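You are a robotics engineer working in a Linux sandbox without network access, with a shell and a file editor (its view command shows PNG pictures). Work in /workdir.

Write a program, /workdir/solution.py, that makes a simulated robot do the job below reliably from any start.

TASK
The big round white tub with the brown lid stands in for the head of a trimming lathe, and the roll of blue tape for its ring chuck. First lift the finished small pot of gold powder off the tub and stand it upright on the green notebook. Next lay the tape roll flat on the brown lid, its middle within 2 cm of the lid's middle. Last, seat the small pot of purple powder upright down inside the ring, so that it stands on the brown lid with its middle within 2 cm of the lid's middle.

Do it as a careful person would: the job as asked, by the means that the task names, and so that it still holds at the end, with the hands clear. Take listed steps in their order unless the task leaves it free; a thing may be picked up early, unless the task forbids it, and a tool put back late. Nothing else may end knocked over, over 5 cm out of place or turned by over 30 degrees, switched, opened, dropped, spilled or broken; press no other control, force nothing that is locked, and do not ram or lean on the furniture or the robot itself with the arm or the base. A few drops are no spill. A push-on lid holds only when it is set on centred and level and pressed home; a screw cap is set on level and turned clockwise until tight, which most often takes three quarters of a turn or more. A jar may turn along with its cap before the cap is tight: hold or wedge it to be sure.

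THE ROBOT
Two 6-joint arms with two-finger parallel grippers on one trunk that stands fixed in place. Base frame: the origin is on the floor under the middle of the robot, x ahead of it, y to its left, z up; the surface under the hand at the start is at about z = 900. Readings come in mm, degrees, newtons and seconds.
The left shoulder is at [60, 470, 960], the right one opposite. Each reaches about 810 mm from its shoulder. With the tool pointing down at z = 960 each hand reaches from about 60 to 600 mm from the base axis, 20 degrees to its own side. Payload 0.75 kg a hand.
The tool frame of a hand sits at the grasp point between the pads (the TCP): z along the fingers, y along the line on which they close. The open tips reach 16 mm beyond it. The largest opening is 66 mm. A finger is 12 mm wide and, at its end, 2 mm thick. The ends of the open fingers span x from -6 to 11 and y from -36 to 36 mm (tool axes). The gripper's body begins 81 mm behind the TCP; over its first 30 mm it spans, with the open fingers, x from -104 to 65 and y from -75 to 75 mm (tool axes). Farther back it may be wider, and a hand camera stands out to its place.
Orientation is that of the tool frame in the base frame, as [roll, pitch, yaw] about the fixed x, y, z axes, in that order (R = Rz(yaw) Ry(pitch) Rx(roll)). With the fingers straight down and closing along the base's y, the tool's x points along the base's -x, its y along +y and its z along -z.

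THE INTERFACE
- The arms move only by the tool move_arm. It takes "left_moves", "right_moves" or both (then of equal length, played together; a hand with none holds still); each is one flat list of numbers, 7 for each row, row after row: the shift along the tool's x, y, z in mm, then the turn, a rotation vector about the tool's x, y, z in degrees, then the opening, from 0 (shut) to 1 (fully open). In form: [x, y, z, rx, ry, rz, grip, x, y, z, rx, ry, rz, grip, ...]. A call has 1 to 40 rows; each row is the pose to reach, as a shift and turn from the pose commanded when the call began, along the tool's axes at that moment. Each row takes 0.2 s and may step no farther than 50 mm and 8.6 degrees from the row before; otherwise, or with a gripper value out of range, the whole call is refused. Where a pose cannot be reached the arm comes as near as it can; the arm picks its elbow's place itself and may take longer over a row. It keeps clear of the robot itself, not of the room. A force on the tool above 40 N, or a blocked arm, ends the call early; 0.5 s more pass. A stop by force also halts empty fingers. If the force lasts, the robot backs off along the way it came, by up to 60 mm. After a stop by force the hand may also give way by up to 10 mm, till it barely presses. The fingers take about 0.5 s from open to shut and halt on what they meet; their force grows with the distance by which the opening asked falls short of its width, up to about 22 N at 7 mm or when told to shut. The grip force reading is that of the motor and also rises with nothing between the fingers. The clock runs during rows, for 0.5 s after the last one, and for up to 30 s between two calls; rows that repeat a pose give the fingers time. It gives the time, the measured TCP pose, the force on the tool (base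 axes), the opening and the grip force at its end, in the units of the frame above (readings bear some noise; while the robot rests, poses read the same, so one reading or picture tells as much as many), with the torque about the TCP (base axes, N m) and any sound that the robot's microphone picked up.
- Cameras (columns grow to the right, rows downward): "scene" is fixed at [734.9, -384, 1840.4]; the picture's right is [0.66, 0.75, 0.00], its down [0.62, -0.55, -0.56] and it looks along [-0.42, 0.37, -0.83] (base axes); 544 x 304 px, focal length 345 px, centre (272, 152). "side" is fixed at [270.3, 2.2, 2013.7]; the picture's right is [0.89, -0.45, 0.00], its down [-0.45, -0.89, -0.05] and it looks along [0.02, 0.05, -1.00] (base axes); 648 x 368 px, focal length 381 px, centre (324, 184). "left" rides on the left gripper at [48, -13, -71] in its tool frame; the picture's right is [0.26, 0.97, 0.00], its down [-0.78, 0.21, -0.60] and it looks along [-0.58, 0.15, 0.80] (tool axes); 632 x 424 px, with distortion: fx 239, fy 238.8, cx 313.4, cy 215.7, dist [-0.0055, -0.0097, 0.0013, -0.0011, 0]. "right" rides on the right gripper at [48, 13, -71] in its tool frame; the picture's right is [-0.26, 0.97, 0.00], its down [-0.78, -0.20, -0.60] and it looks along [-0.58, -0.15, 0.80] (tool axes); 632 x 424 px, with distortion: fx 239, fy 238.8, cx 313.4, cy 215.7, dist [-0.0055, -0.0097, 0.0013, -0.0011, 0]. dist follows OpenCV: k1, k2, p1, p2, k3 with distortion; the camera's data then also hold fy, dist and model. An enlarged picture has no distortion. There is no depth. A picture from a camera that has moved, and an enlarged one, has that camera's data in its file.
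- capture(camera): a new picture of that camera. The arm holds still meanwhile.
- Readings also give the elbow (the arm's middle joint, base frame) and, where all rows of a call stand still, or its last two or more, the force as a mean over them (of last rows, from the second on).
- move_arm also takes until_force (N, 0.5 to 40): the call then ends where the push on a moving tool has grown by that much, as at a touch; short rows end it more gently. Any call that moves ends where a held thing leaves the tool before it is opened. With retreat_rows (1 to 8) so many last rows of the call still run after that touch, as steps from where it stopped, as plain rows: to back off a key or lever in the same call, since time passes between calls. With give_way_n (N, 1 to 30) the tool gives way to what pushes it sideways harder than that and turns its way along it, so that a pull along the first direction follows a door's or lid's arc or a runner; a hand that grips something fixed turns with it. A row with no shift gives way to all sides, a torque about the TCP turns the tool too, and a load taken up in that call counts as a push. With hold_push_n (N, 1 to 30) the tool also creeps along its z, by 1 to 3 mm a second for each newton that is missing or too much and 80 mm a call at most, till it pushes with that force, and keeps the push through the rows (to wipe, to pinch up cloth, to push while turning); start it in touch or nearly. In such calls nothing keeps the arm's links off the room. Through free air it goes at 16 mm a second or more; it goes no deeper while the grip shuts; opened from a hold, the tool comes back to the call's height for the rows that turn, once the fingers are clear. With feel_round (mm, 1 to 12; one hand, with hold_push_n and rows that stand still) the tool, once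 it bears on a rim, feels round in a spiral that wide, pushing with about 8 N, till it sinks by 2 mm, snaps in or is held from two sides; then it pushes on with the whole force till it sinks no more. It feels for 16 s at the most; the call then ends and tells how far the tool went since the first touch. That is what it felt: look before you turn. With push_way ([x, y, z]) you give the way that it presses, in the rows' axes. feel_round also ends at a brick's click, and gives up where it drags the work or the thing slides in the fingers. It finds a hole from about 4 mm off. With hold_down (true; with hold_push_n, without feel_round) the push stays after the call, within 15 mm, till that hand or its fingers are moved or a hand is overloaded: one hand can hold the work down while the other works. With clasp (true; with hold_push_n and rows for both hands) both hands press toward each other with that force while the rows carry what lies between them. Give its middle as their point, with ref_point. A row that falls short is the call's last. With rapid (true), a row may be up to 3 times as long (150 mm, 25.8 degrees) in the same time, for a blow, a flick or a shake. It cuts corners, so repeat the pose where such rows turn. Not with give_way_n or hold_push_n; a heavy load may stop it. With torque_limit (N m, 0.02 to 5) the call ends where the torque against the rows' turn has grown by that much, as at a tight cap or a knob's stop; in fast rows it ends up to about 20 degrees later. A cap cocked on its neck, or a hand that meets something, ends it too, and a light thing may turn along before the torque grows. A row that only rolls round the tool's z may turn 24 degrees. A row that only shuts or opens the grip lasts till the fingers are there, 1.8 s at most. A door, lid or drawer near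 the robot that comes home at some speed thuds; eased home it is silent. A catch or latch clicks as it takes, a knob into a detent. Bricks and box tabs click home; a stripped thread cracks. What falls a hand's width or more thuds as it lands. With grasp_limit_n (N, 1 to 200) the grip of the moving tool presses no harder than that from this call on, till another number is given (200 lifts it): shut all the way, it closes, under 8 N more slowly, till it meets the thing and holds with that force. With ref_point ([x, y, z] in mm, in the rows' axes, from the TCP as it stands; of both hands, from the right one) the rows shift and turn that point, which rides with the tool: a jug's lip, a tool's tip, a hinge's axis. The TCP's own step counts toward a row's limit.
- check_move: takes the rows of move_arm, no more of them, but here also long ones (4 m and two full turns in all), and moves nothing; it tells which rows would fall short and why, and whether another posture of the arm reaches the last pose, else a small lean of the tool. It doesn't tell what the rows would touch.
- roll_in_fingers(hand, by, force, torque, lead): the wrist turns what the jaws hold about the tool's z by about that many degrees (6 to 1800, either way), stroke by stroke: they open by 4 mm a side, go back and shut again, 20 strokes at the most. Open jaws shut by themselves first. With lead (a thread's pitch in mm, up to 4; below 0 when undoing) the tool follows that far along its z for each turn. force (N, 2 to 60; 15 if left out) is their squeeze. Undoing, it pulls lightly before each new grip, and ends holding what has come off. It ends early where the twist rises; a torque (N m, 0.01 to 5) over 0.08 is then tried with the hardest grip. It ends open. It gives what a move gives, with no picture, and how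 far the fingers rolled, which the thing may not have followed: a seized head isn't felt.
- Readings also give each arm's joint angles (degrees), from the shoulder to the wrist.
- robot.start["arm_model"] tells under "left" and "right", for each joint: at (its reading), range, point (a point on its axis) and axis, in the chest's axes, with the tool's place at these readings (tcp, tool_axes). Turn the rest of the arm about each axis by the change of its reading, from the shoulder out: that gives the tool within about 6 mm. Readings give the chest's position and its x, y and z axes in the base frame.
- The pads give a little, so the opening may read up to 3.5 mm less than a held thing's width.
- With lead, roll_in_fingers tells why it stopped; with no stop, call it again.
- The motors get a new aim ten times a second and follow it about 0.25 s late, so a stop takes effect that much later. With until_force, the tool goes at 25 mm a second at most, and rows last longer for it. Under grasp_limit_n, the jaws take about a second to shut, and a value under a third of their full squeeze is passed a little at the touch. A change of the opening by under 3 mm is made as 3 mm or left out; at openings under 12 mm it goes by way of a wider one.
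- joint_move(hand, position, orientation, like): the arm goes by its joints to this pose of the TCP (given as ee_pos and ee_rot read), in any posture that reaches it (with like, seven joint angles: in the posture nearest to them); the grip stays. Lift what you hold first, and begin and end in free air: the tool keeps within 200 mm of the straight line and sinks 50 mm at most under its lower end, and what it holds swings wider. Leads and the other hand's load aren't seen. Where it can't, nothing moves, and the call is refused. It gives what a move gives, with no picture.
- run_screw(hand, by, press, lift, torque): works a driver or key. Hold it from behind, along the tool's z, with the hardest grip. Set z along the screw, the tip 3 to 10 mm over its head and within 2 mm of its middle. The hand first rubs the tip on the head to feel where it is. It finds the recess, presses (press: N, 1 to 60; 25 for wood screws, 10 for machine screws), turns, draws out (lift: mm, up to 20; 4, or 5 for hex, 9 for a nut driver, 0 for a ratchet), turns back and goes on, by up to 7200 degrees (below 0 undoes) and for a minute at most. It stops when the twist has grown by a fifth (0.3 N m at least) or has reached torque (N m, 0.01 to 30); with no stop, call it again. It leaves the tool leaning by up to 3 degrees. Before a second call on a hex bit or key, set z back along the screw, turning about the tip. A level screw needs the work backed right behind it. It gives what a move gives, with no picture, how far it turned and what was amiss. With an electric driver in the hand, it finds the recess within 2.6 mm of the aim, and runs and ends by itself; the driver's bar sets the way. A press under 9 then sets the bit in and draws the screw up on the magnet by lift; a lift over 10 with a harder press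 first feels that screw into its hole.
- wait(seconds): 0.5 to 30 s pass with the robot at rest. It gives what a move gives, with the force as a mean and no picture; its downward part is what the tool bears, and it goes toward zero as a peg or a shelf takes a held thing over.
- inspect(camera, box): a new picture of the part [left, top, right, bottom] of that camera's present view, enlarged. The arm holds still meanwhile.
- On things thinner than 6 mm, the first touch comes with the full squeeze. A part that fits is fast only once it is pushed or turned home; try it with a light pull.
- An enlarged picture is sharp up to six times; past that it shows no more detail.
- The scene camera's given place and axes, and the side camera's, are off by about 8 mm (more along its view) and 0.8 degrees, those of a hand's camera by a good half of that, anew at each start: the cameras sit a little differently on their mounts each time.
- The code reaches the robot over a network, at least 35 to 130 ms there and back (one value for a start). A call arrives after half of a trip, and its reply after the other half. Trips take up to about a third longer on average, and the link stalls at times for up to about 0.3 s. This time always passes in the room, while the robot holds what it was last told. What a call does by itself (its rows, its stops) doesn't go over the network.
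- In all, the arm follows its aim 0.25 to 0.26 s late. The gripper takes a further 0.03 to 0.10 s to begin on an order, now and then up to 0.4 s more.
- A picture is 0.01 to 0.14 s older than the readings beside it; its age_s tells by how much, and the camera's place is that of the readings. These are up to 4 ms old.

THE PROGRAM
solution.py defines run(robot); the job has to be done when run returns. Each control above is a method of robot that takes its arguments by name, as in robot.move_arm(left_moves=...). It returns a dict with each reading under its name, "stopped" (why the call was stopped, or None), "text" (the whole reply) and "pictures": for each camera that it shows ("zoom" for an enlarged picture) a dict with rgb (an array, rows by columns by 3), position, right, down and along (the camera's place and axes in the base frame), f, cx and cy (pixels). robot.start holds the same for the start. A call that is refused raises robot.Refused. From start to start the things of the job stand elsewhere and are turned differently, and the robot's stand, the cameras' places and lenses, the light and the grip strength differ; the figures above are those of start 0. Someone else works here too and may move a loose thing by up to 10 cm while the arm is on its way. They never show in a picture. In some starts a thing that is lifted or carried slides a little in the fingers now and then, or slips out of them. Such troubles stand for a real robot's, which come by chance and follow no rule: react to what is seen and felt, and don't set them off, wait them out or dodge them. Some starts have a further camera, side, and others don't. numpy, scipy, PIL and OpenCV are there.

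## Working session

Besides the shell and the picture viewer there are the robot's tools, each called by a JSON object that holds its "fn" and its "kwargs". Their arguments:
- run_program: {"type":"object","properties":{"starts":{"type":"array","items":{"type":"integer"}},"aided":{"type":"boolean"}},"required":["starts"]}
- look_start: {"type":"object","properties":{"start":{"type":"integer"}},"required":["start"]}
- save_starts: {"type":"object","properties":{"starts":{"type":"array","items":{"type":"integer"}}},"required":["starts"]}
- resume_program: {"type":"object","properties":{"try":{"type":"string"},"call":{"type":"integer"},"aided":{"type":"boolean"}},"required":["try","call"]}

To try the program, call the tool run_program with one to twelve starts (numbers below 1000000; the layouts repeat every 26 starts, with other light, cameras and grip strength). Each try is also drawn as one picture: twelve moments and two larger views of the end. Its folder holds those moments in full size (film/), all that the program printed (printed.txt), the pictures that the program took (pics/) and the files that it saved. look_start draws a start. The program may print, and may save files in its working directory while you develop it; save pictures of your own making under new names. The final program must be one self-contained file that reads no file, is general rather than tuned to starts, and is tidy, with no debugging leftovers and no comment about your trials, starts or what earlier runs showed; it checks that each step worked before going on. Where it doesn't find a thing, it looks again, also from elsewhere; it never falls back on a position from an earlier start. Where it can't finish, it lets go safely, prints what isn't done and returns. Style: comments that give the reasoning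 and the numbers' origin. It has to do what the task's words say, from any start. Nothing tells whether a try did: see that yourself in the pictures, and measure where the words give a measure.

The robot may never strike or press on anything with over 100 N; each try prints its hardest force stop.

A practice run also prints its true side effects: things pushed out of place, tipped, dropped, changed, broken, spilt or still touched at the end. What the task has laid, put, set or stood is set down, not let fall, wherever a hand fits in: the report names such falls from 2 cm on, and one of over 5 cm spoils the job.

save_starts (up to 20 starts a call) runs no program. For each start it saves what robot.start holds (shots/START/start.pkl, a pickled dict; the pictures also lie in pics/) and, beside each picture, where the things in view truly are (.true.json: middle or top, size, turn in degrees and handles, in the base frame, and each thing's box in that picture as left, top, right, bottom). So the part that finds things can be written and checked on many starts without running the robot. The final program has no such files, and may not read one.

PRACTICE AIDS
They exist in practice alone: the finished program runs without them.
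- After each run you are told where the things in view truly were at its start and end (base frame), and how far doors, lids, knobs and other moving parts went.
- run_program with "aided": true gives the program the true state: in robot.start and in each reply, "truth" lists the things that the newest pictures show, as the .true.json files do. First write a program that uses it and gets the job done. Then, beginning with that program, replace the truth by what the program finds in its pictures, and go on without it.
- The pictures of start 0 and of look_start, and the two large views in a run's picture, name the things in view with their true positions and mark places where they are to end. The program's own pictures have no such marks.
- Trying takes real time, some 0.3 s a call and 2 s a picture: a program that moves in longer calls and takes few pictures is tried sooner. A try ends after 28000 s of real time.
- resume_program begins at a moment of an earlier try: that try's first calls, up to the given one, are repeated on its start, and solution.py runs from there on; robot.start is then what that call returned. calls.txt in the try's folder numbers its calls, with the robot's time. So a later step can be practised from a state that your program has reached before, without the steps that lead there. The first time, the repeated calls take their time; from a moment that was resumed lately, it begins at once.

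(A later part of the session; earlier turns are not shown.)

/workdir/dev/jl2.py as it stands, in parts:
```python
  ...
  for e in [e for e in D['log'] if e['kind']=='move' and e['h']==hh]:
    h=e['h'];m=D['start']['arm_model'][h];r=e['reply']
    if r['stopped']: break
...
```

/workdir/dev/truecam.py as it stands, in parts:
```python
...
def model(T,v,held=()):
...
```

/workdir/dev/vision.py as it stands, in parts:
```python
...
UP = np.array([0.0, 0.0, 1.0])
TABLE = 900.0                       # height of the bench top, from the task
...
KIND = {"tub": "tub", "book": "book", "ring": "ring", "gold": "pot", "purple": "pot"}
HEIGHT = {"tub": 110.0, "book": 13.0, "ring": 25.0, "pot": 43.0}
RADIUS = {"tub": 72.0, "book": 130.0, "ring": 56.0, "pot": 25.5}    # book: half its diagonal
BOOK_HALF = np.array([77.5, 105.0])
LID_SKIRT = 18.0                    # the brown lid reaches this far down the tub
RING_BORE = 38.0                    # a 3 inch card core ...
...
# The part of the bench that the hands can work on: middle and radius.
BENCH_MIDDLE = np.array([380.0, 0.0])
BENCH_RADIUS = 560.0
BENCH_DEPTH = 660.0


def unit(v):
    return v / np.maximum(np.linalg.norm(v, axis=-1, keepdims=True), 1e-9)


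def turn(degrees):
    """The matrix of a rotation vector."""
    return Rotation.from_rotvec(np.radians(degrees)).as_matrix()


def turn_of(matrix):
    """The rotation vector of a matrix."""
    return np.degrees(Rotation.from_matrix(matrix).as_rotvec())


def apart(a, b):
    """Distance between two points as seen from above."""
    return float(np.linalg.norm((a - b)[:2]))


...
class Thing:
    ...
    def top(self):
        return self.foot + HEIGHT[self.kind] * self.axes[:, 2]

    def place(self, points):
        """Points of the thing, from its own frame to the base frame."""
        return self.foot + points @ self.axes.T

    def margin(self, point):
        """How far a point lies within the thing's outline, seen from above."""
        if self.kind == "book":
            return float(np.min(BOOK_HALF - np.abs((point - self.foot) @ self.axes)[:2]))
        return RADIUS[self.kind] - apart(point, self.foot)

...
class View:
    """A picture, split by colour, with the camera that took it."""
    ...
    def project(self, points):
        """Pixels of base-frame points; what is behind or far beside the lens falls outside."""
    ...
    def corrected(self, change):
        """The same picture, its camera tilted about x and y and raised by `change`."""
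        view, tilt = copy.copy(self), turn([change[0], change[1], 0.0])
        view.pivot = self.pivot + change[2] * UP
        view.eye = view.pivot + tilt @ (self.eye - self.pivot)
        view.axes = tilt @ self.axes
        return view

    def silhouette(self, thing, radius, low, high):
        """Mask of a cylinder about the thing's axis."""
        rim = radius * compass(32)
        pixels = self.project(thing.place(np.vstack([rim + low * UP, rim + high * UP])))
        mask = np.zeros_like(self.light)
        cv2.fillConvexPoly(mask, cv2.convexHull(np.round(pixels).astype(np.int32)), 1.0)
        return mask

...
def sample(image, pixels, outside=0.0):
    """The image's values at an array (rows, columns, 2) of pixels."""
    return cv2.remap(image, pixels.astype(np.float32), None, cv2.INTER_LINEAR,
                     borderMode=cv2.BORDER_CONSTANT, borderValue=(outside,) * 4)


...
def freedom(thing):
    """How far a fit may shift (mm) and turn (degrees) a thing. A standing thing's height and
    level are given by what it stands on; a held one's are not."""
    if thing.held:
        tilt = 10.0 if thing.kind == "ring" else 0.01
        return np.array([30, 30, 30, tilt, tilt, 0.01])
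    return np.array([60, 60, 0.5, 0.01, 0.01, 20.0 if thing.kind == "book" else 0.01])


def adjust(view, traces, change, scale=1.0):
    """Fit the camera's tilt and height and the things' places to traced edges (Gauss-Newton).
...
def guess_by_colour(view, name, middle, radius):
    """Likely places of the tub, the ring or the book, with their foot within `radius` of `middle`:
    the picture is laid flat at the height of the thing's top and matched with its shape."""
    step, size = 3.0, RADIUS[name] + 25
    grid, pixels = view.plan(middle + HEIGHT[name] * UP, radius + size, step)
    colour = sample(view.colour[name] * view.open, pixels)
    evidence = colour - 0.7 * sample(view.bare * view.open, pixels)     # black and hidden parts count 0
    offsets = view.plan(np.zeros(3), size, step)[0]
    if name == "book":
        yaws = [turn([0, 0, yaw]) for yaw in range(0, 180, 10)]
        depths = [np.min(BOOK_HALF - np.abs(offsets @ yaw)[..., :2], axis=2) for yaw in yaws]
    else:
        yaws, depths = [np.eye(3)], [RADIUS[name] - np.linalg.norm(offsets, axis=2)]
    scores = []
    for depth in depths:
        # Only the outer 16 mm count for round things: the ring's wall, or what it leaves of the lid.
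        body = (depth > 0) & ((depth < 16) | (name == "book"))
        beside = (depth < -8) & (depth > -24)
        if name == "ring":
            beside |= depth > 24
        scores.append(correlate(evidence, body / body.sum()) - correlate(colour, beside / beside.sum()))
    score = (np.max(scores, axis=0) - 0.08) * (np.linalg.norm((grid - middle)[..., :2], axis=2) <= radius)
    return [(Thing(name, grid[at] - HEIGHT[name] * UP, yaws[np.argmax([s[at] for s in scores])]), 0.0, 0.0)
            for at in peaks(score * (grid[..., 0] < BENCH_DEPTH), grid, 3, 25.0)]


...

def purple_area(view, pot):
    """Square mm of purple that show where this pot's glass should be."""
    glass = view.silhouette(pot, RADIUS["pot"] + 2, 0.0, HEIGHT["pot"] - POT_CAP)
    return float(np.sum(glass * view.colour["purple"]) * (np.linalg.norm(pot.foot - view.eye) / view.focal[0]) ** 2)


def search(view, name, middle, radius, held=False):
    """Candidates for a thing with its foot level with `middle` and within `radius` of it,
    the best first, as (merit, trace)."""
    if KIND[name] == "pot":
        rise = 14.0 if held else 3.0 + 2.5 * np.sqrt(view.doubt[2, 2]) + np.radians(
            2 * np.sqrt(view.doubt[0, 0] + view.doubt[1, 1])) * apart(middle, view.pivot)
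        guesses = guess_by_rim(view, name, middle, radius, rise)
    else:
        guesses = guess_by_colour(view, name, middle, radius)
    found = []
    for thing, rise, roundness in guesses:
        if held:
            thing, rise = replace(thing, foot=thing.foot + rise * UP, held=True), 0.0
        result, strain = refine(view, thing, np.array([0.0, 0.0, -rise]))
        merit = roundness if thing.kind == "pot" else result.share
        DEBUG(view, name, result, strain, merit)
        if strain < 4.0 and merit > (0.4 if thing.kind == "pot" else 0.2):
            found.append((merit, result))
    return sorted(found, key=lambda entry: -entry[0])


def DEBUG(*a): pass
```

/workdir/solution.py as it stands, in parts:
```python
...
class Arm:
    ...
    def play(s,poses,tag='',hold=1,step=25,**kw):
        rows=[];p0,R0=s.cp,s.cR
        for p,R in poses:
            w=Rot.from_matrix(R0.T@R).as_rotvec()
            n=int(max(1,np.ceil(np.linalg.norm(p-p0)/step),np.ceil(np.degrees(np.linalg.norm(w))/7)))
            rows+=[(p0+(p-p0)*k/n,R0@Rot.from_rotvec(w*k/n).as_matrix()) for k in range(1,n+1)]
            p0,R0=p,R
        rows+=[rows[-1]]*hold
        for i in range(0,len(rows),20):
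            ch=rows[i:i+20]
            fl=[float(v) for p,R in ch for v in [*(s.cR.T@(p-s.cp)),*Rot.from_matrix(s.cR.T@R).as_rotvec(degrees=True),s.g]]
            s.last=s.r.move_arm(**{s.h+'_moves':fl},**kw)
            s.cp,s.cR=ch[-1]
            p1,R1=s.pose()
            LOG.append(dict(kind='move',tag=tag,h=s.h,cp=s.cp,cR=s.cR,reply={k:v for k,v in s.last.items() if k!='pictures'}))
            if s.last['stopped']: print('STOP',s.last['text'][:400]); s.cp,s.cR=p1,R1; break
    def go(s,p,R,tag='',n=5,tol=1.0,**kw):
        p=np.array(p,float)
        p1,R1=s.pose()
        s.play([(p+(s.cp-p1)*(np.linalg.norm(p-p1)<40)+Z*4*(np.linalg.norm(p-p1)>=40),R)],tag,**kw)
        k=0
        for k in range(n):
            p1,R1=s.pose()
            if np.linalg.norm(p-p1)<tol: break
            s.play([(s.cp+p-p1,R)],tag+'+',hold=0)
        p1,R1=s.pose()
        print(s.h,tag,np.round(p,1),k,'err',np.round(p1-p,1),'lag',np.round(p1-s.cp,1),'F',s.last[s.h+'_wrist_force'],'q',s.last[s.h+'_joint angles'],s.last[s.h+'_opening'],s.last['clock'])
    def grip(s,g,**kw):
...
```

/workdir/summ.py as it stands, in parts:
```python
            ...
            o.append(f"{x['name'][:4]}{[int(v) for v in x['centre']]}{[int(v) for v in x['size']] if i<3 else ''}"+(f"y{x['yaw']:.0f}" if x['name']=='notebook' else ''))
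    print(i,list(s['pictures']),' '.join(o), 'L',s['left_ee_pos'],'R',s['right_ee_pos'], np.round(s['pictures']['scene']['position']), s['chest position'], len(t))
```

```bash
cd /workdir; python3 - <<'E'
s=open('dev/vision.py').read()
s=s.replace('BOOK_HALF = np.array([77.5, 105.0])','BOOK_HALF = np.array([74.0, 105.0])  # the green cover is an A5 sheet')
s=s.replace('LID_SKIRT = 18.0 ','LID_SKIRT = 11.0 ')
s=s.replace('"tub": 72.0, "book": 130.0','"tub": 71.5, "book": 130.0')
s=s.replace('''            return float(np.min(BOOK_HALF - np.abs((point - self.foot) @ self.axes)[:2]))
        return RADIUS[self.kind] - apart(point, self.foot)''','''            return np.min(BOOK_HALF - np.abs((point - self.foot) @ self.axes)[..., :2], axis=-1)
        return RADIUS[self.kind] - apart(point, self.foot)''')
s=s.replace('''    """Distance between two points as seen from above."""
    return float(np.linalg.norm((a - b)[:2]))''','''    """Distance between points as seen from above."""
    return np.linalg.norm((a - b)[..., :2], axis=-1)''')
s=s.replace("np.array([60, 60, 0.5, 0.01,","np.array([60, 60, 0.01, 0.01,")
s=s.replace("(np.linalg.norm((grid - middle)[..., :2], axis=2) <= radius)","(apart(grid, middle) <= radius)")
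s=s.replace('''def purple_area(view, pot):
    """Square mm of purple that show where this pot's glass should be."""''','''def glass_area(view, pot, colour):
    """Square mm of a colour that show where this pot's glass should be."""''').replace('view.colour["purple"]) * (np','view.colour[colour]) * (np')
s=s.replace("BENCH_MIDDLE = np.array([380.0, 0.0])","BENCH_MIDDLE = np.array([380.0, 0.0, TABLE])")
s=s.replace('''        if strain < 4.0 and merit > (0.4 if thing.kind == "pot" else 0.2):''','''        if strain < 4.0:''')
s=s.replace("        DEBUG(view, name, result, strain, merit)\n","").replace("\n\ndef DEBUG(*a): pass\n","")
open('dev/p1.py','w').write(s)
E
cat > dev/p2.py <<'E'


# ---------------------------------------------------------------------------------------------
# The arms

FULL_OPENING = 66.0
JOINTS = [0, 1, 3, 4, 5, 6]         # the third of the seven readings is no joint
# Half the play that friction gives each joint (degrees): a command moves twice this far before
# a joint that turns round follows it.
PLAY = np.array([0.25, 0.5, 0.3, 0.2, 0.2, 0.2])
# The outline that an open finger's end shows to the hand's camera (tool axes, the +y finger).
FINGER = np.array([[9.4, 46.7, -4.0], [6.8, 33.4, 16.0], [-3.2, 33.0, 15.0], [-10.2, 35.0, -4.0]])


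class Setback(Exception):
    """The present step can't go on as planned; the job takes stock and tries again."""


def tool_axes(heading, lean, roll=180.0):
    """The fingers point down, leaning towards `heading`. Rolled by half a turn, the hand has its
    camera on top, from where it looks almost straight down on the grasp point."""
    return turn(heading * UP) @ turn([0, -lean, 0]) @ np.diag([-1.0, 1.0, -1.0]) @ turn(roll * UP)


class Arm:
    """One arm, with what the pictures have shown about the errors of its readings."""

    def __init__(self, robot, side):
        self.robot, self.side = robot, side
        self.sign = 1.0 if side == "left" else -1.0
        self.model = robot.start["arm_model"][side]
        self.shoulder = np.add(robot.start["chest position"], self.model["point"][1])
        self.read(robot.start)
        self.grip = 1.0
        self.sense = np.zeros(6)            # the way that each joint turned last
        self.load = None                    # the held thing, in the tool's frame
        self.width = 0.0                    # the opening with which it was taken
        # The true tool is the read one, turned by `twist` and raised by `rise`. At first its
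        # tilt is unknown by about 4 degrees each way and its height by a centimetre.
        self.twist, self.rise = np.eye(3), 0.0
        self.doubt = np.diag([4.0, 4.0, 10.0]) ** 2
        self.first_view = View(robot.start["pictures"][side])
        self.mount = (self.first_view.eye - self.read_position) @ self.read_axes
        self.mount_axes = self.read_axes.T @ self.first_view.axes
        self.lens = self.mount              # where the camera really sits on the hand

    def read(self, reply):
        self.read_position = np.array(reply[self.side + "_ee_pos"], float)
        self.read_axes = Rotation.from_euler("xyz", reply[self.side + "_ee_rot"], degrees=True).as_matrix()
        self.joints = np.array(reply[self.side + "_joint angles"], float)[JOINTS]
        self.opening = reply[self.side + "_opening"]

    @property
    def position(self):
        return self.read_position + self.rise * UP

    @property
    def axes(self):
        return self.read_axes @ self.twist

    @property
    def carried(self):
        """The held thing in the base frame."""
        return replace(self.load, foot=self.position + self.axes @ self.load.foot, axes=self.axes @ self.load.axes)

    def carry(self, thing):
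        self.load = replace(thing, foot=(thing.foot - self.position) @ self.axes,
                            axes=self.axes.T @ thing.axes, held=True)

    def heading(self, point, swing):
        """The direction from the shoulder to a point, turned outward by `swing`."""
        return np.degrees(np.arctan2(*(point - self.shoulder)[1::-1])) + self.sign * swing

    def view(self):
        """A new picture, with the best estimate of where the camera was."""
        view = View(self.robot.capture(camera=self.side)["pictures"][self.side])
        # The joints creep a little after a move; the picture's data tell the present reading.
        self.read_axes = view.axes @ self.mount_axes.T
        self.read_position = view.eye - self.read_axes @ self.mount
        view.eye, view.axes = self.position + self.axes @ self.lens, self.axes @ self.mount_axes
        view.pivot, view.doubt = self.position, self.doubt + JITTER
        return view

    def learn(self, change, doubt):
        self.twist = self.read_axes.T @ turn([*change[:2], 0.0]) @ self.axes
        self.rise += change[2]
        self.doubt = doubt

    def find_lens(self):
        """The camera sits up to a centimetre off its nominal place, more than the fingers have to
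        spare round a pot. Find the shift that lays their outline on the dark fingers."""
        view = self.view()
        view.eye, view.axes = self.mount, self.mount_axes
        # Only the fingers are dark in two pictures from different places.
        light = np.minimum(np.maximum(view.light, self.first_view.light), 0.8)
        points, normals = [], []
        for side in (-1, 1):
            corners = FINGER * [1, side, 1]
            for start, end, count in zip(corners, corners[1:], (10, 4, 10)):
                points.append(start + np.linspace(0.15, 0.85, count)[:, None] * (end - start))
                along = unit(np.diff(view.project(np.array([start, end])), axis=0))
                normals.append(np.repeat(along[:, ::-1] * [-side, side], count, axis=0))
        points, normals, shift = np.vstack(points), np.vstack(normals), np.zeros(3)
        for step, count, gap in ((1.0, 14, 3.0), (0.25, 8, 1.0)):
            shifts = shift + step * (np.indices((2 * count + 1,) * 3).reshape(3, -1).T - count)
            pixels = view.project(points - shifts[:, None])
            score = np.sum(sample(light, pixels + gap * normals) - sample(light, pixels - gap * normals), axis=1)
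            shift = shifts[np.argmax(score)]
        self.lens = self.mount + shift

    def jacobian(self):
        """The tool's shift (mm) and turn (degrees) for one degree of each joint."""
        spin, shift, axes, points = np.eye(3), np.zeros(3), [], []
        for joint, angle in zip(JOINTS, self.joints):
            axis, point = np.array(self.model["axis"][joint]), np.array(self.model["point"][joint])
            axes.append(spin @ axis)
            points.append(spin @ point + shift)
            own = turn(axis * (angle - self.model["at"][joint]))
            spin, shift = spin @ own, points[-1] - spin @ own @ point
        tcp = spin @ self.model["tcp"] + shift
        return np.hstack([np.radians(np.cross(axes, tcp - np.array(points))), axes]).T

    def play(self, moves, **options):
        """Run rows of shift and turn (base axes). Returns why they were stopped, if they were."""
        rows = np.column_stack([moves[:, :3] @ self.read_axes, moves[:, 3:] @ self.read_axes,
                                np.full(len(moves), self.grip)])
        position, joints = self.read_position, self.joints
        reply = self.robot.move_arm(**{self.side + "_moves": rows.ravel().tolist()}, **options)
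        self.read(reply)
        self.sense = np.where(abs(self.joints - joints) > 0.15, np.sign(self.joints - joints), self.sense)
        self.doubt = self.doubt + DRIFT * np.linalg.norm(self.read_position - position)
        if reply["stopped"]:
            self.sense = np.zeros(6)        # a stop sets the command to the measured pose
        if self.load and self.opening < 0.4 * self.width:
            raise Setback(f"the {TITLE[self.load.name]} has slipped out of the fingers")
        return reply["stopped"]

    def step(self, position, axes, pace=25.0, **options):
        """One straight move, eased in and out, at `pace` mm a row on average. Its first row takes up
        the play of the joints that have to turn round, its last lets them catch up."""
        way = np.concatenate([position - self.position, turn_of(axes @ self.axes.T)])
        jacobian = self.jacobian()
        need = np.linalg.lstsq(jacobian, way, rcond=1e-3)[0]
        sense = np.where(abs(need) > 0.08, np.sign(need), self.sense)
        slack = jacobian @ (PLAY * (sense - self.sense))
        self.sense = sense
        # The easing's peak is 1.57 times its mean, which keeps rows under 50 mm and 8.6 degrees.
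        count = int(np.ceil(max(np.linalg.norm(way[:3]) / pace, np.linalg.norm(way[3:]) / 5.0, 1)))
        parts = 0.5 - 0.5 * np.cos(np.pi * np.minimum(np.arange(count + 2) / count, 1))
        return self.play(slack + np.outer(parts, way), **options)

    def go(self, position, axes, within=8.0):
        """Move through free air until the tool is read within so many mm of its aim."""
        for _ in range(7):
            if (np.linalg.norm(position - self.position) < within
                    and np.linalg.norm(turn_of(axes @ self.axes.T)) < max(within, 2.0)):
                return
            stopped = self.step(position, axes)
            if stopped:
                raise Setback(f"the {self.side} arm was {stopped}")
        if np.linalg.norm(position - self.position) > within + 5.0:
            raise Setback(f"the {self.side} arm doesn't get to its aim")

    def set_opening(self, opening):
        self.grip = opening / FULL_OPENING
        self.play(np.zeros((2, 6)))
E
cat > dev/p3.py <<'E'


# ---------------------------------------------------------------------------------------------
# Choosing a grasp

# The hand turns outward from the line to its shoulder by one of these angles. The smallest keeps
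# the rolled wrist some 10 degrees from its stop; the others get the hand past a neighbour.
SWINGS = (25.0, 40.0, 55.0)
# The tub is out of reach with the fingers straight down. From 32 degrees on the camera looks down
# on the work; over 53 the hand's body would come down to the bench.
LEANS = np.arange(32.0, 54.0, 3.0)
WRIST_LENGTH = 200.0                # from the wrist to the grasp point
WRIST_REACH = 595.0                 # the arm is stretched at 606 mm, and stiff with friction near that
# Points on the fingers' outer sides and on the hand's body (tool axes), from the robot's data.
FINGER_HULL = np.array([[x, side * y, z] for x in (-10, 10) for side in (-1, 1)
                        for y, z in ((36, 16), (47, -4), (56, -30), (66, -55))], float)
BODY_HULL = np.array([[x, y, -81] for x in (-40, 10, 65) for y in (-75, -38, 0, 38, 75)]
                     + [[x, y, z] for x, z in ((-70, -90), (-104, -94), (-112, -135)) for y in (-25, 0, 25)], float)
# Where the grasp point goes, from the thing's foot: ahead, to the left, up. A pot is held by its cap,
# so high that the fingertips stay over the ring when it's seated. The ring is too wide for the
# hand and is held by its wall, at its side, where its weight doesn't swing it about the pads.
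GRASPS = {"pot": [np.array([-1.5, 0.0, 39.0])],
          "ring": [np.array([-2.0, side * 47.0, 20.0]) for side in (1, -1)]}
OPENING = {"pot": FULL_OPENING, "ring": 44.0}           # while the fingers come and go
HELD_WIDTH = {"pot": (42.0, 54.0), "ring": (13.0, 24.0)}    # 51 and 18 mm, less the pads' give
# Places of the hand near a grasp, again as ahead, left, up.
LOOKOUT = np.array([-55.0, 0.0, 100.0])     # shows all that lies within 10 cm of the thing
HOVER = 50.0                                # back along the fingers, with their tips still over the thing
CLEARANCE = 25.0                            # the soft joints dip by up to 15 mm on the way


@dataclass
class Hold:
    """A way to hold a thing; it stays the same from taking it to setting it down."""
    arm: Arm
    grasp: np.ndarray
    lean: float

    def stance(self, foot, swing):
        """The tool's position and axes for a thing at `foot`, and the level axes of its heading."""
        position = foot
        for _ in range(2):
            heading = self.arm.heading(position, swing)
            position = foot + turn(heading * UP) @ self.grasp
        return position, tool_axes(heading, self.lean), turn(heading * UP)

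    def room(self, foot, swing, others):
        """The least distance of the hand from the bench, the other things and the end of its reach."""
        position, axes, level = self.stance(foot, swing)
        room = []
        for shift in (0 * UP, 50 * UP, -HOVER * axes[:, 2], level @ LOOKOUT):
            body = position + shift + BODY_HULL @ axes.T
            points = np.vstack([body, position + shift + FINGER_HULL @ axes.T])
            wrist = position + shift - WRIST_LENGTH * axes[:, 2]
            room += [WRIST_REACH + 10 - np.linalg.norm(wrist - self.arm.shoulder), body[:, 2].min() - TABLE]
            room += [np.maximum(-other.margin(points), points[:, 2] - other.top[2]).min() for other in others]
        return min(room)

    def best_swing(self, foot, others):
        """The swing with most room, as (score, swing); room over 25 mm is of no further use."""
        return max((min(self.room(foot, swing, others), 25.0) - 0.05 * swing, swing) for swing in SWINGS)


# ---------------------------------------------------------------------------------------------
# The job

STEPS = {"gold": "stand the gold pot on the notebook",
         "ring": "lay the tape roll in the middle of the lid",
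         "purple": "seat the purple pot in the ring"}
BASES = {"gold": ("book",), "ring": ("tub",), "purple": ("ring", "tub")}     # what each is set on or in
# The left hand's places to wait and to search from; the right hand's are their mirror images.
# They lie 10 cm over the tallest stack, and between them show all of the bench that is in reach.
REST = np.array([320.0, 440.0, 1150.0])
VIEWPOINTS = np.array([[270.0, 270.0, 1170.0], [390.0, 130.0, 1160.0], [450.0, 380.0, 1160.0],
                       [230.0, 60.0, 1160.0]])
MOVED = 125.0                       # someone may move a thing by 10 cm; the rest is for errors
ROUNDS = 16


class Job:
    def __init__(self, robot):
        self.robot = robot
        self.arms = [Arm(robot, "left"), Arm(robot, "right")]
        self.things = {}            # where each standing thing was seen last
        self.hold = None            # how the thing in the hand is held
        self.source = None          # where it was taken from
        self.touched = set()

    # Seeing

    def spot(self, view, name):
        """The trace of a standing thing in this view, or None."""
        known = self.things.get(name)
        stands = [(self.things[base].top, RADIUS[base]) for base in ("tub", "book") if base in self.things]
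        if known:
            areas = [(known.foot, MOVED)]
        elif name == "gold" and name not in self.touched:
            areas = [(self.things["tub"].top, RADIUS["tub"])] if "tub" in self.things else []
        else:
            areas = [(BENCH_MIDDLE, BENCH_RADIUS)] + (stands if name in STEPS else [])
        found = [entry for middle, radius in areas for entry in search(view, name, middle, radius)]
        for merit, result in sorted(found, key=lambda entry: -entry[0]):
            thing = result.thing
            # Less evidence will do where the thing is expected, for there the hand often hides it.
            expected = known is not None and apart(thing.foot, known.foot) < 25.0
            if merit < LEAST_MERIT[thing.kind][expected]:
                continue
            if thing.kind == "pot":
                twin = self.things.get("gold" if name == "purple" else "purple")
                if twin and apart(twin.foot, thing.foot) < 40.0:
                    continue
                # The caps are alike, so a pot that is new or was lost has to show its powder.
                if not known and (glass_area(view, thing, "purple") > 30.0) != (name == "purple"):
                    continue
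            return result
        return None

    def look(self, arm):
        """Take a picture with this hand, and from it correct the places of the things, the hand's
        own tilt and height, and the place of what it holds. Returns the names of what it showed."""
        taken = view = arm.view()
        seen = set()
        if arm.load:
            load = arm.carried
            found = search(view, load.name, load.foot, 20.0, held=True)
            if found and found[0][0] > LEAST_MERIT[load.kind][True]:
                load = found[0][1].thing
                arm.carry(load)
                seen.add(load.name)
            view.open = 1 - view.silhouette(load, RADIUS[load.kind] + 1.5, 0.0, HEIGHT[load.kind])
        traces, change = [], np.zeros(3)
        for name in KIND:
            result = None if arm.load and name == arm.load.name else self.spot(view, name)
            if result:
                traces.append(result)
                change, doubt, things = adjust(taken, traces, change)
                self.things.update({thing.name: thing for thing in things})
                view = taken.corrected(change)
                view.doubt = doubt + JITTER
                seen.add(name)
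        if traces:
            arm.learn(change, doubt)
        return seen

    def watch(self, arm, name, limit):
        """Look again at a thing that the hand is making for; it must lie within `limit` of its place."""
        before = self.things[name].foot
        if name not in self.look(arm):
            del self.things[name]
            raise Setback(f"the {TITLE[name]} doesn't show where it was")
        if apart(self.things[name].foot, before) > limit:
            raise Setback(f"the {TITLE[name]} isn't where it was")

    def survey(self):
        """Search from one viewpoint after another until the place of every standing thing is known."""
        for viewpoint in VIEWPOINTS:
            for arm in self.arms:
                if len(self.things) + bool(self.hold) == len(KIND):
                    return
                self.clear_way(arm)
                self.visit(arm, viewpoint)
                self.look(arm)
        missing = [TITLE[name] for name in KIND if name not in self.things and name != self.in_hand()]
        if missing:
            raise Setback("nowhere to be seen: " + ", ".join(missing))

    # Moving about

    def prepare(self):
        """Roll both hands over, out at the sides where they have room, and calibrate their cameras."""
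        for arm in self.arms:
            position = REST * [1, arm.sign, 1] + [0, -80 * arm.sign, 0]
            for lean, roll in ((25.0, 0.0), (32.0, 90.0), (38.0, 180.0)):
                arm.go(position, tool_axes(arm.heading(position, SWINGS[0]), lean, arm.sign * roll), 20.0)
            arm.find_lens()

    def travel(self, arm, position, axes):
        """Go up, across and down, with the hand and its load clear over the tallest thing."""
        tallest = max([thing.top[2] for thing in self.things.values()] + [TABLE + HEIGHT["tub"]])
        height = tallest + CLEARANCE + (self.hold.grasp[2] if arm.load else 20.0)
        if apart(position, arm.position) > 30.0:
            if arm.position[2] < height - 8.0:
                arm.go(np.array([*arm.position[:2], height]), arm.axes)
            if position[2] < height - 8.0:
                arm.go(np.array([*position[:2], height]), axes, 15.0)
        arm.go(position, axes)

    def visit(self, arm, place):
        position = place * [1, arm.sign, 1]
        self.travel(arm, position, tool_axes(arm.heading(position, SWINGS[0]), self.hold.lean if arm.load else 38.0))

    def clear_way(self, arm):
        """Send the other hand to its own side, unless it's there."""
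        for other in self.arms:
            if other is not arm and other.sign * other.position[1] < REST[1] - 100.0:
                self.visit(other, REST)

    # The steps

    def in_hand(self):
        return self.hold.arm.load.name if self.hold else None

    def goal(self, name):
        """Where this thing's foot belongs."""
        base = self.things[BASES[name][0]]
        return base.foot if base.kind == "ring" else base.top

    def others(self, *names):
        return [thing for thing in self.things.values() if thing.name not in names]

    def done(self, name):
        """Whether the thing was last seen where it belongs. The task allows 20 mm; the ring gets
        less, since the pot has to go where the ring is."""
        if not all(needed in self.things for needed in (name, *BASES[name])):
            return False
        foot, base = self.things[name].foot, self.things[BASES[name][-1]]
        if abs(foot[2] - base.top[2]) > 5.0:
            return False
        if name == "gold":
            return base.margin(foot) > RADIUS["pot"] + 5.0
        if name == "ring":
            return apart(foot, base.foot) < (17.0 if "purple" in self.touched else 11.0)
        return apart(foot, base.foot) < 17.0 and apart(foot, self.things["ring"].foot) < RING_BORE - 22.0

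    def choose_hold(self, name):
        """The hand, grasp and lean with most room at both ends of the way, and the swing to take it with."""
        thing, options = self.things[name], []
        beneath = [other.name for other in self.others(name) if other.top[2] < thing.foot[2] + 5.0]
        for arm in self.arms:
            for grasp in GRASPS[thing.kind]:
                for lean in LEANS:
                    hold = Hold(arm, grasp, lean)
                    taking, swing = hold.best_swing(thing.foot, self.others(name, *beneath))
                    setting, _ = hold.best_swing(self.goal(name), self.others(name, *BASES[name]))
                    options.append((min(taking, setting) + 0.2 * max(taking, setting) - 0.2 * lean,
                                    min(taking, setting), hold, swing))
        _, room, hold, swing = max(options, key=lambda option: option[0])
        if room < -5.0:
            raise Setback(f"no hand has room to move the {TITLE[name]}")
        return hold, swing

    def take(self, name):
        """Close in on the thing in stages, looking at each, and grip it."""
        hold, swing = self.choose_hold(name)
        arm, kind = hold.arm, KIND[name]

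        def stance():
            return hold.stance(self.things[name].foot, swing)

        self.clear_way(arm)
        position, axes, level = stance()
        self.travel(arm, position + level @ LOOKOUT, axes)
        self.watch(arm, name, 45.0)
        arm.grip = OPENING[kind] / FULL_OPENING
        position, axes, _ = stance()
        arm.go(position - HOVER * axes[:, 2], axes, 3.0)
        self.watch(arm, name, 20.0)
        # The fingers pass the thing with 7 mm to spare, so they come in straight along their axis.
        position, axes, _ = stance()
        arm.go(position - HOVER * axes[:, 2], axes, 3.0)
        arm.go(position, axes, 2.0)
        self.watch(arm, name, 10.0)
        arm.go(*stance()[:2], 2.0)
        arm.set_opening(0.0)
        self.touched.add(name)
        low, high = HELD_WIDTH[kind]
        if not low < arm.opening < high:
            raise Setback(f"the fingers closed to {arm.opening:.0f} mm, which isn't the {TITLE[name]}")
        thing = self.things.pop(name)
        arm.carry(thing)
        arm.load.foot[1] = hold.grasp[1]            # closing has centred it between the pads
        arm.width, self.hold, self.source = arm.opening, hold, thing.foot

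    def seat(self, foot, swing):
        """The tool's position and axes that put the held thing level with its foot here."""
        load = self.hold.arm.load
        _, axes, level = self.hold.stance(foot, swing)
        axes = turn(np.degrees(np.cross(axes @ load.axes[:, 2], UP))) @ axes
        return foot - axes @ load.foot, axes, level

    def put(self):
        """Carry the held thing to its place, see that it will land right, and set it down."""
        arm, name = self.hold.arm, self.in_hand()
        base = BASES[name][0]
        _, swing = self.hold.best_swing(self.goal(name), self.others(*BASES[name]))
        above = (self.things[base].top[2] - self.goal(name)[2]) * UP
        # From straight above, the load hides its place; so first stop short of it and to one side.
        self.clear_way(arm)
        position, axes, level = self.seat(self.goal(name), swing)
        aside = -105.0 * np.sign(self.hold.grasp[1]) if name == "ring" else 60.0 * arm.sign
        self.travel(arm, position + above + level @ [-55.0, aside, 40.0], axes)
        self.watch(arm, base, 45.0)
        for _ in range(3):
            position, axes, _ = self.seat(self.goal(name), swing)
            arm.go(position + above + 18.0 * UP, axes, 2.5)
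            self.watch(arm, base, 25.0)
            if apart(arm.carried.foot, self.goal(name)) < 4.0:
                break
        self.set_down(self.goal(name), swing)
        for needed in (name, *BASES[name]):
            if needed not in self.look(arm):
                del self.things[needed]
                break

    def set_down(self, foot, swing):
        """Lower the held thing till it stands, let go and draw back."""
        arm = self.hold.arm
        position, axes, _ = self.seat(foot, swing)
        arm.go(position + 6.0 * UP, axes, 2.5)
        self.look(arm)
        # The joints give by about a mm for 2 N, so aiming 2 mm too low presses only lightly.
        position, axes, _ = self.seat(foot, swing)
        arm.step(position - 2.0 * UP, axes, pace=3.0)
        thing = arm.carried
        self.things[thing.name] = Thing(thing.name, np.array([*thing.foot[:2], foot[2]]))
        arm.load = self.hold = None
        arm.set_opening(arm.width + 16.0 if thing.kind == "pot" and arm.width < 50 else OPENING[thing.kind])
        self.withdraw(arm)

    def withdraw(self, arm):
        """Draw the open fingers back along their axis and up to where they show the place."""
        level = unit(arm.axes[:, 2] * [1, 1, 0])
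        position, axes = arm.position, arm.axes
        arm.step(position - 40.0 * axes[:, 2] + 10.0 * UP, axes, pace=10.0)
        arm.grip = 1.0
        arm.go(position + LOOKOUT[0] * level + LOOKOUT[2] * UP, axes, 15.0)

    def recover(self):
        """After a setback, bring hands that are down among the things up again."""
        for arm in self.arms:
            if arm.load and arm.opening < 0.4 * arm.width:
                arm.load = self.hold = None
                arm.set_opening(FULL_OPENING)
                self.robot.wait(seconds=2.0)            # let the fallen thing come to rest
            if not arm.load and arm.position[2] < 1110.0:
                if arm.grip == 0.0:
                    arm.set_opening(min(arm.opening + 20.0, FULL_OPENING))
                self.withdraw(arm)

    def work(self):
        """Do the first step that isn't done, until all are."""
        for _ in range(ROUNDS):
            try:
                self.survey()
                name = self.in_hand() or next((name for name in STEPS if not self.done(name)), None)
                if name is None:
                    return
                if not self.hold:
                    self.take(name)
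                self.put()
            except Setback as setback:
                print(f"Setback: {setback}.")
                self.recover()


def run(robot):
    job = Job(robot)
    job.prepare()
    job.work()
    job.clear_way(None)
    left = [step for name, step in STEPS.items() if not job.done(name)]
    print("Not done: " + "; ".join(left) + "." if left else "Done.")
E
python3 - <<'E'
s=open('/workdir/dev/p1.py').read()
s=s.replace('''HEIGHT = {"tub"''','''TITLE = {"tub": "tub", "book": "notebook", "ring": "tape roll", "gold": "gold pot", "purple": "purple pot"}
HEIGHT = {"tub"''',1)
s=s.replace('''BENCH_DEPTH = 660.0
''','''BENCH_DEPTH = 660.0

# How much of an outline has to be found (of a cap: how round its edges are) to believe in a
# thing: anywhere, and where it's expected. Look-alikes on the bench stay under the first number.
LEAST_MERIT = {"tub": (0.35, 0.12), "book": (0.35, 0.12), "ring": (0.35, 0.12), "pot": (0.5, 0.35)}
# Variances of a hand's tilt (degrees, about x and y) and height (mm): what each picture adds, and
# what each mm of travel adds, since the readings' errors change with posture.
JITTER = np.diag([0.2, 0.2, 0.7]) ** 2
DRIFT = np.diag([0.6, 0.6, 2.5]) ** 2 / 100.0
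''')
open('/workdir/dev/p1.py','w').write(s)
E
sed -i 's/expected = known is not None and apart(thing.foot, known.foot) < 25.0/expected = bool(known and apart(thing.foot, known.foot) < 25.0)/' dev/p3.py
cat > dev/shim.py <<'E'


# ======================= DEV SHIM (not in the final program) =======================
import pickle as _pk, traceback as _tb
np.set_printoptions(precision=1, suppress=True, linewidth=220)
_LOG = []
class _Rec:
    def __init__(s, r): s._r = r; s.start = r.start; s.Refused = r.Refused; s.n = 0; s.clock = 0; s.truth = r.start.get('truth'); s.npic = 0
    def __getattr__(s, k):
        f = getattr(s._r, k)
        def g(**kw):
            r = f(**kw); s.n += 1; s.clock = r.get('clock', s.clock); s.truth = r.get('truth') or s.truth
            e = {a: b for a, b in r.items() if a != 'pictures'}
            e['pictures'] = {c: {**p, 'rgb': cv2.imencode('.png', p['rgb'])[1]} for c, p in (r.get('pictures') or {}).items()}
            s.npic += k == 'capture'
            _LOG.append((k, kw, e))
            if r.get('stopped'): print(f'   [{s.n}] STOPPED', r['stopped'])
            return r
        return g
def _true(T):
    o = {}
    for t in T or []:
        n = {'notebook': 'book', 'masking tape': 'ring', 'shea butter tub': 'tub', 'small mica jar': 'pot'}.get(t['name'])
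        if n: o.setdefault(n, []).append((np.array([*t['centre'][:2], t['foot_top_z'][0]]), t.get('tilt', 0)))
    return o
_look, _go, _ch, _fl, _so = Job.look, Arm.go, Job.choose_hold, Arm.find_lens, Arm.set_opening
_HOOK = None
def look(s, arm):
    r = s.robot; seen = _look(s, arm); T = _true(r.truth)
    txt = ''
    for n in KIND:
        if n in seen:
            t = arm.carried if arm.load and arm.load.name == n else s.things[n]
            txt += f' {n}{"*" if t.held else ""}'
            c = T.get(KIND[n])
            if c:
                f, tilt = min(c, key=lambda e: np.linalg.norm(e[0] - t.foot)); d = t.foot - f
                txt += f'({d[0]:.0f},{d[1]:.0f}' + (f',{d[2]:.0f};t{tilt:.0f})' if t.held or abs(d[2]) > 2 or tilt > 2 else ')')
            else: txt += f'[{t.foot[0]:.0f},{t.foot[1]:.0f},{t.foot[2]:.0f}]'
    print(f'[{r.n}|p{r.npic}] {r.clock:.0f}s look {arm.side[0]} {arm.position} tw{turn_of(arm.twist)} rise {arm.rise:.1f} sd{np.sqrt(np.diag(arm.doubt))}' + txt
          + (f' load{arm.load.foot} tilt {np.degrees(np.arccos(min(1, arm.carried.axes[2, 2]))):.1f} w{arm.opening}' if arm.load else ''))
    if _HOOK: _HOOK(s, arm, seen)
    return seen
def go(s, p, R, within=8.0):
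    n = s.robot.n
    try: _go(s, p, R, within)
    finally:
        if s.robot.n - n > 3: print(f'   [{s.robot.n}] go {s.side[0]} {p} n={s.robot.n - n} err{s.position - p} rot{turn_of(R @ s.axes.T)} q{s.joints}')
def ch(s, name):
    h, sw = _ch(s, name); print(f'   plan {name}: {h.arm.side} {h.grasp} lean {h.lean} swing {sw}'); return h, sw
def fl(s): _fl(s); print('   lens', s.side, s.lens - s.mount)
def so(s, o): _so(s, o); print(f'   [{s.robot.n}] grip {o:.0f} -> {s.opening} at {s.position}')
Job.look, Arm.go, Job.choose_hold, Arm.find_lens, Arm.set_opening = look, go, ch, fl, so
_run = run
def run(robot):
    r = _Rec(robot)
    try: _run(r)
    except Exception: print(_tb.format_exc())
    finally:
        print('calls', r.n, 'pics', r.npic, 'clock', r.clock)
        if not getattr(robot, '_replay', False): _pk.dump(dict(start=robot.start, log=_LOG), open('log.pkl', 'wb'))
E
cat > dev/build.sh <<'E'
cd /workdir
cat dev/p1.py dev/p2.py dev/p3.py > dev/core.py
if [ "$1" = final ]; then cp dev/core.py solution.py; else cat dev/core.py dev/shim.py > solution.py; fi
cat dev/core.py dev/shim.py > dev/devsol.py
python3 -m pyflakes dev/core.py 2>/dev/null; python3 -c "import ast;ast.parse(open('solution.py').read())"
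E
sh dev/build.sh; python3 - <<'E'
import sys,pickle;sys.path.insert(0,'/workdir/dev')
from core import *
import time
np.set_printoptions(precision=1,suppress=True)
class R:
    def __init__(s,st): s.start=st
    def capture(s,camera): return s.start
for i in range(0,6):
    r=R(pickle.load(open(f'/workdir/shots/{i}/start.pkl','rb')))
    j=Job(r)
    for a in j.arms:
        t=time.time();a.find_lens(); print(i,a.side,a.lens-a.mount,round(time.time()-t,2),end=' ')
        print(j.look(a),{k:v.foot for k,v in j.things.items()},turn_of(a.twist),round(a.rise,1),round(time.time()-t,2))
E
```

```text
0 left [-1.   2.2  7.8] 0.37 {'purple', 'ring'} {'ring': array([369.3, 354.9, 900. ]), 'purple': array([328.6, 177.2, 900. ])} [-0.6 -2.6 -0. ] 5.2 1.71
0 right [-6.  -5.8 10.8] 0.19 {'book'} {'ring': array([369.3, 354.9, 900. ]), 'purple': array([328.6, 177.2, 900. ]), 'book': array([ 387.2, -196.2,  900. ])} [3.1 2.2 0. ] -2.1 1.05
1 left [-3.8 -1.   2.8] 0.24 {'purple', 'ring'} {'ring': array([430. , 290.1, 900. ]), 'purple': array([302.5, 118.8, 900. ])} [1.7 0.4 0. ] 1.9 1.38
1 right [-3.5 -3.  -1. ] 0.2 {'tub', 'book', 'purple'} {'ring': array([430. , 290.1, 900. ]), 'purple': array([276.6, 131.5, 900. ]), 'tub': array([394.6,  19.1, 900. ]), 'book': array([ 399.6, -207. ,  900. ])} [4.8 0.3 0. ] 1.5 1.16
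2 left [-2.5  2.2  4. ] 0.21 {'tub', 'ring'} {'tub': array([413.7,  47.1, 900. ]), 'ring': array([373.4, 341.6, 900. ])} [-2.6  2.5 -0. ] 1.7 1.35
2 right [ 1.   5.8 -5. ] 0.17 {'tub', 'book', 'purple'} {'tub': array([416.1,  41.3, 900. ]), 'ring': array([373.4, 341.6, 900. ]), 'book': array([ 360.3, -211.4,  900. ]), 'purple': array([311.7, 166.9, 900. ])} [ 0.5 -2.2  0. ] -1.5 1.31
3 left [ 1.2 -2.2 -2.5] 0.22 {'tub', 'ring', 'purple'} {'tub': array([468.9, -42.9, 900. ]), 'ring': array([518.2, 122.6, 900. ]), 'purple': array([336.7,  72.4, 900. ])} [0.7 2.  0. ] 1.5 1.39
3 right [3.2 0.2 0.2] 0.17 {'tub', 'ring', 'book', 'purple'} {'tub': array([459. , -42.2, 900. ]), 'ring': array([514.6, 124.6, 900. ]), 'purple': array([346.7,  78.2, 900. ]), 'book': array([ 462.5, -208.7,  900. ])} [ 0.3  2.1 -0. ] 2.0 1.06
4 left [ 3.2 -5.8 -1. ] 0.23 {'ring'} {'ring': array([354.9, 285.1, 900. ])} [1.7 2.8 0. ] 4.8 1.31
4 right [ 3.  -1.5 -3.8] 0.17 {'purple', 'book'} {'ring': array([354.9, 285.1, 900. ]), 'book': array([ 466.6, -208.1,  900. ]), 'purple': array([317.1, 158.3, 900. ])} [-0.6  2.4 -0. ] 1.9 1.72
5 left [-3.  -2.   1.8] 0.37 {'tub', 'ring', 'purple'} {'tub': array([583.9, 514.4, 900. ]), 'ring': array([357.7, 291.5, 900. ]), 'purple': array([291.4, 117.1, 900. ])} [2.2 0.2 0. ] 15.6 1.94
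5 right [-4.5  4.2 -6.8] 0.22 {'purple', 'book'} {'tub': array([583.9, 514.4, 900. ]), 'ring': array([357.7, 291.5, 900. ]), 'purple': array([304.8, 118.8, 900. ]), 'book': array([ 381.6, -271.7,  900. ])} [-0.7 -1.7  0. ] 2.5 1.56
```

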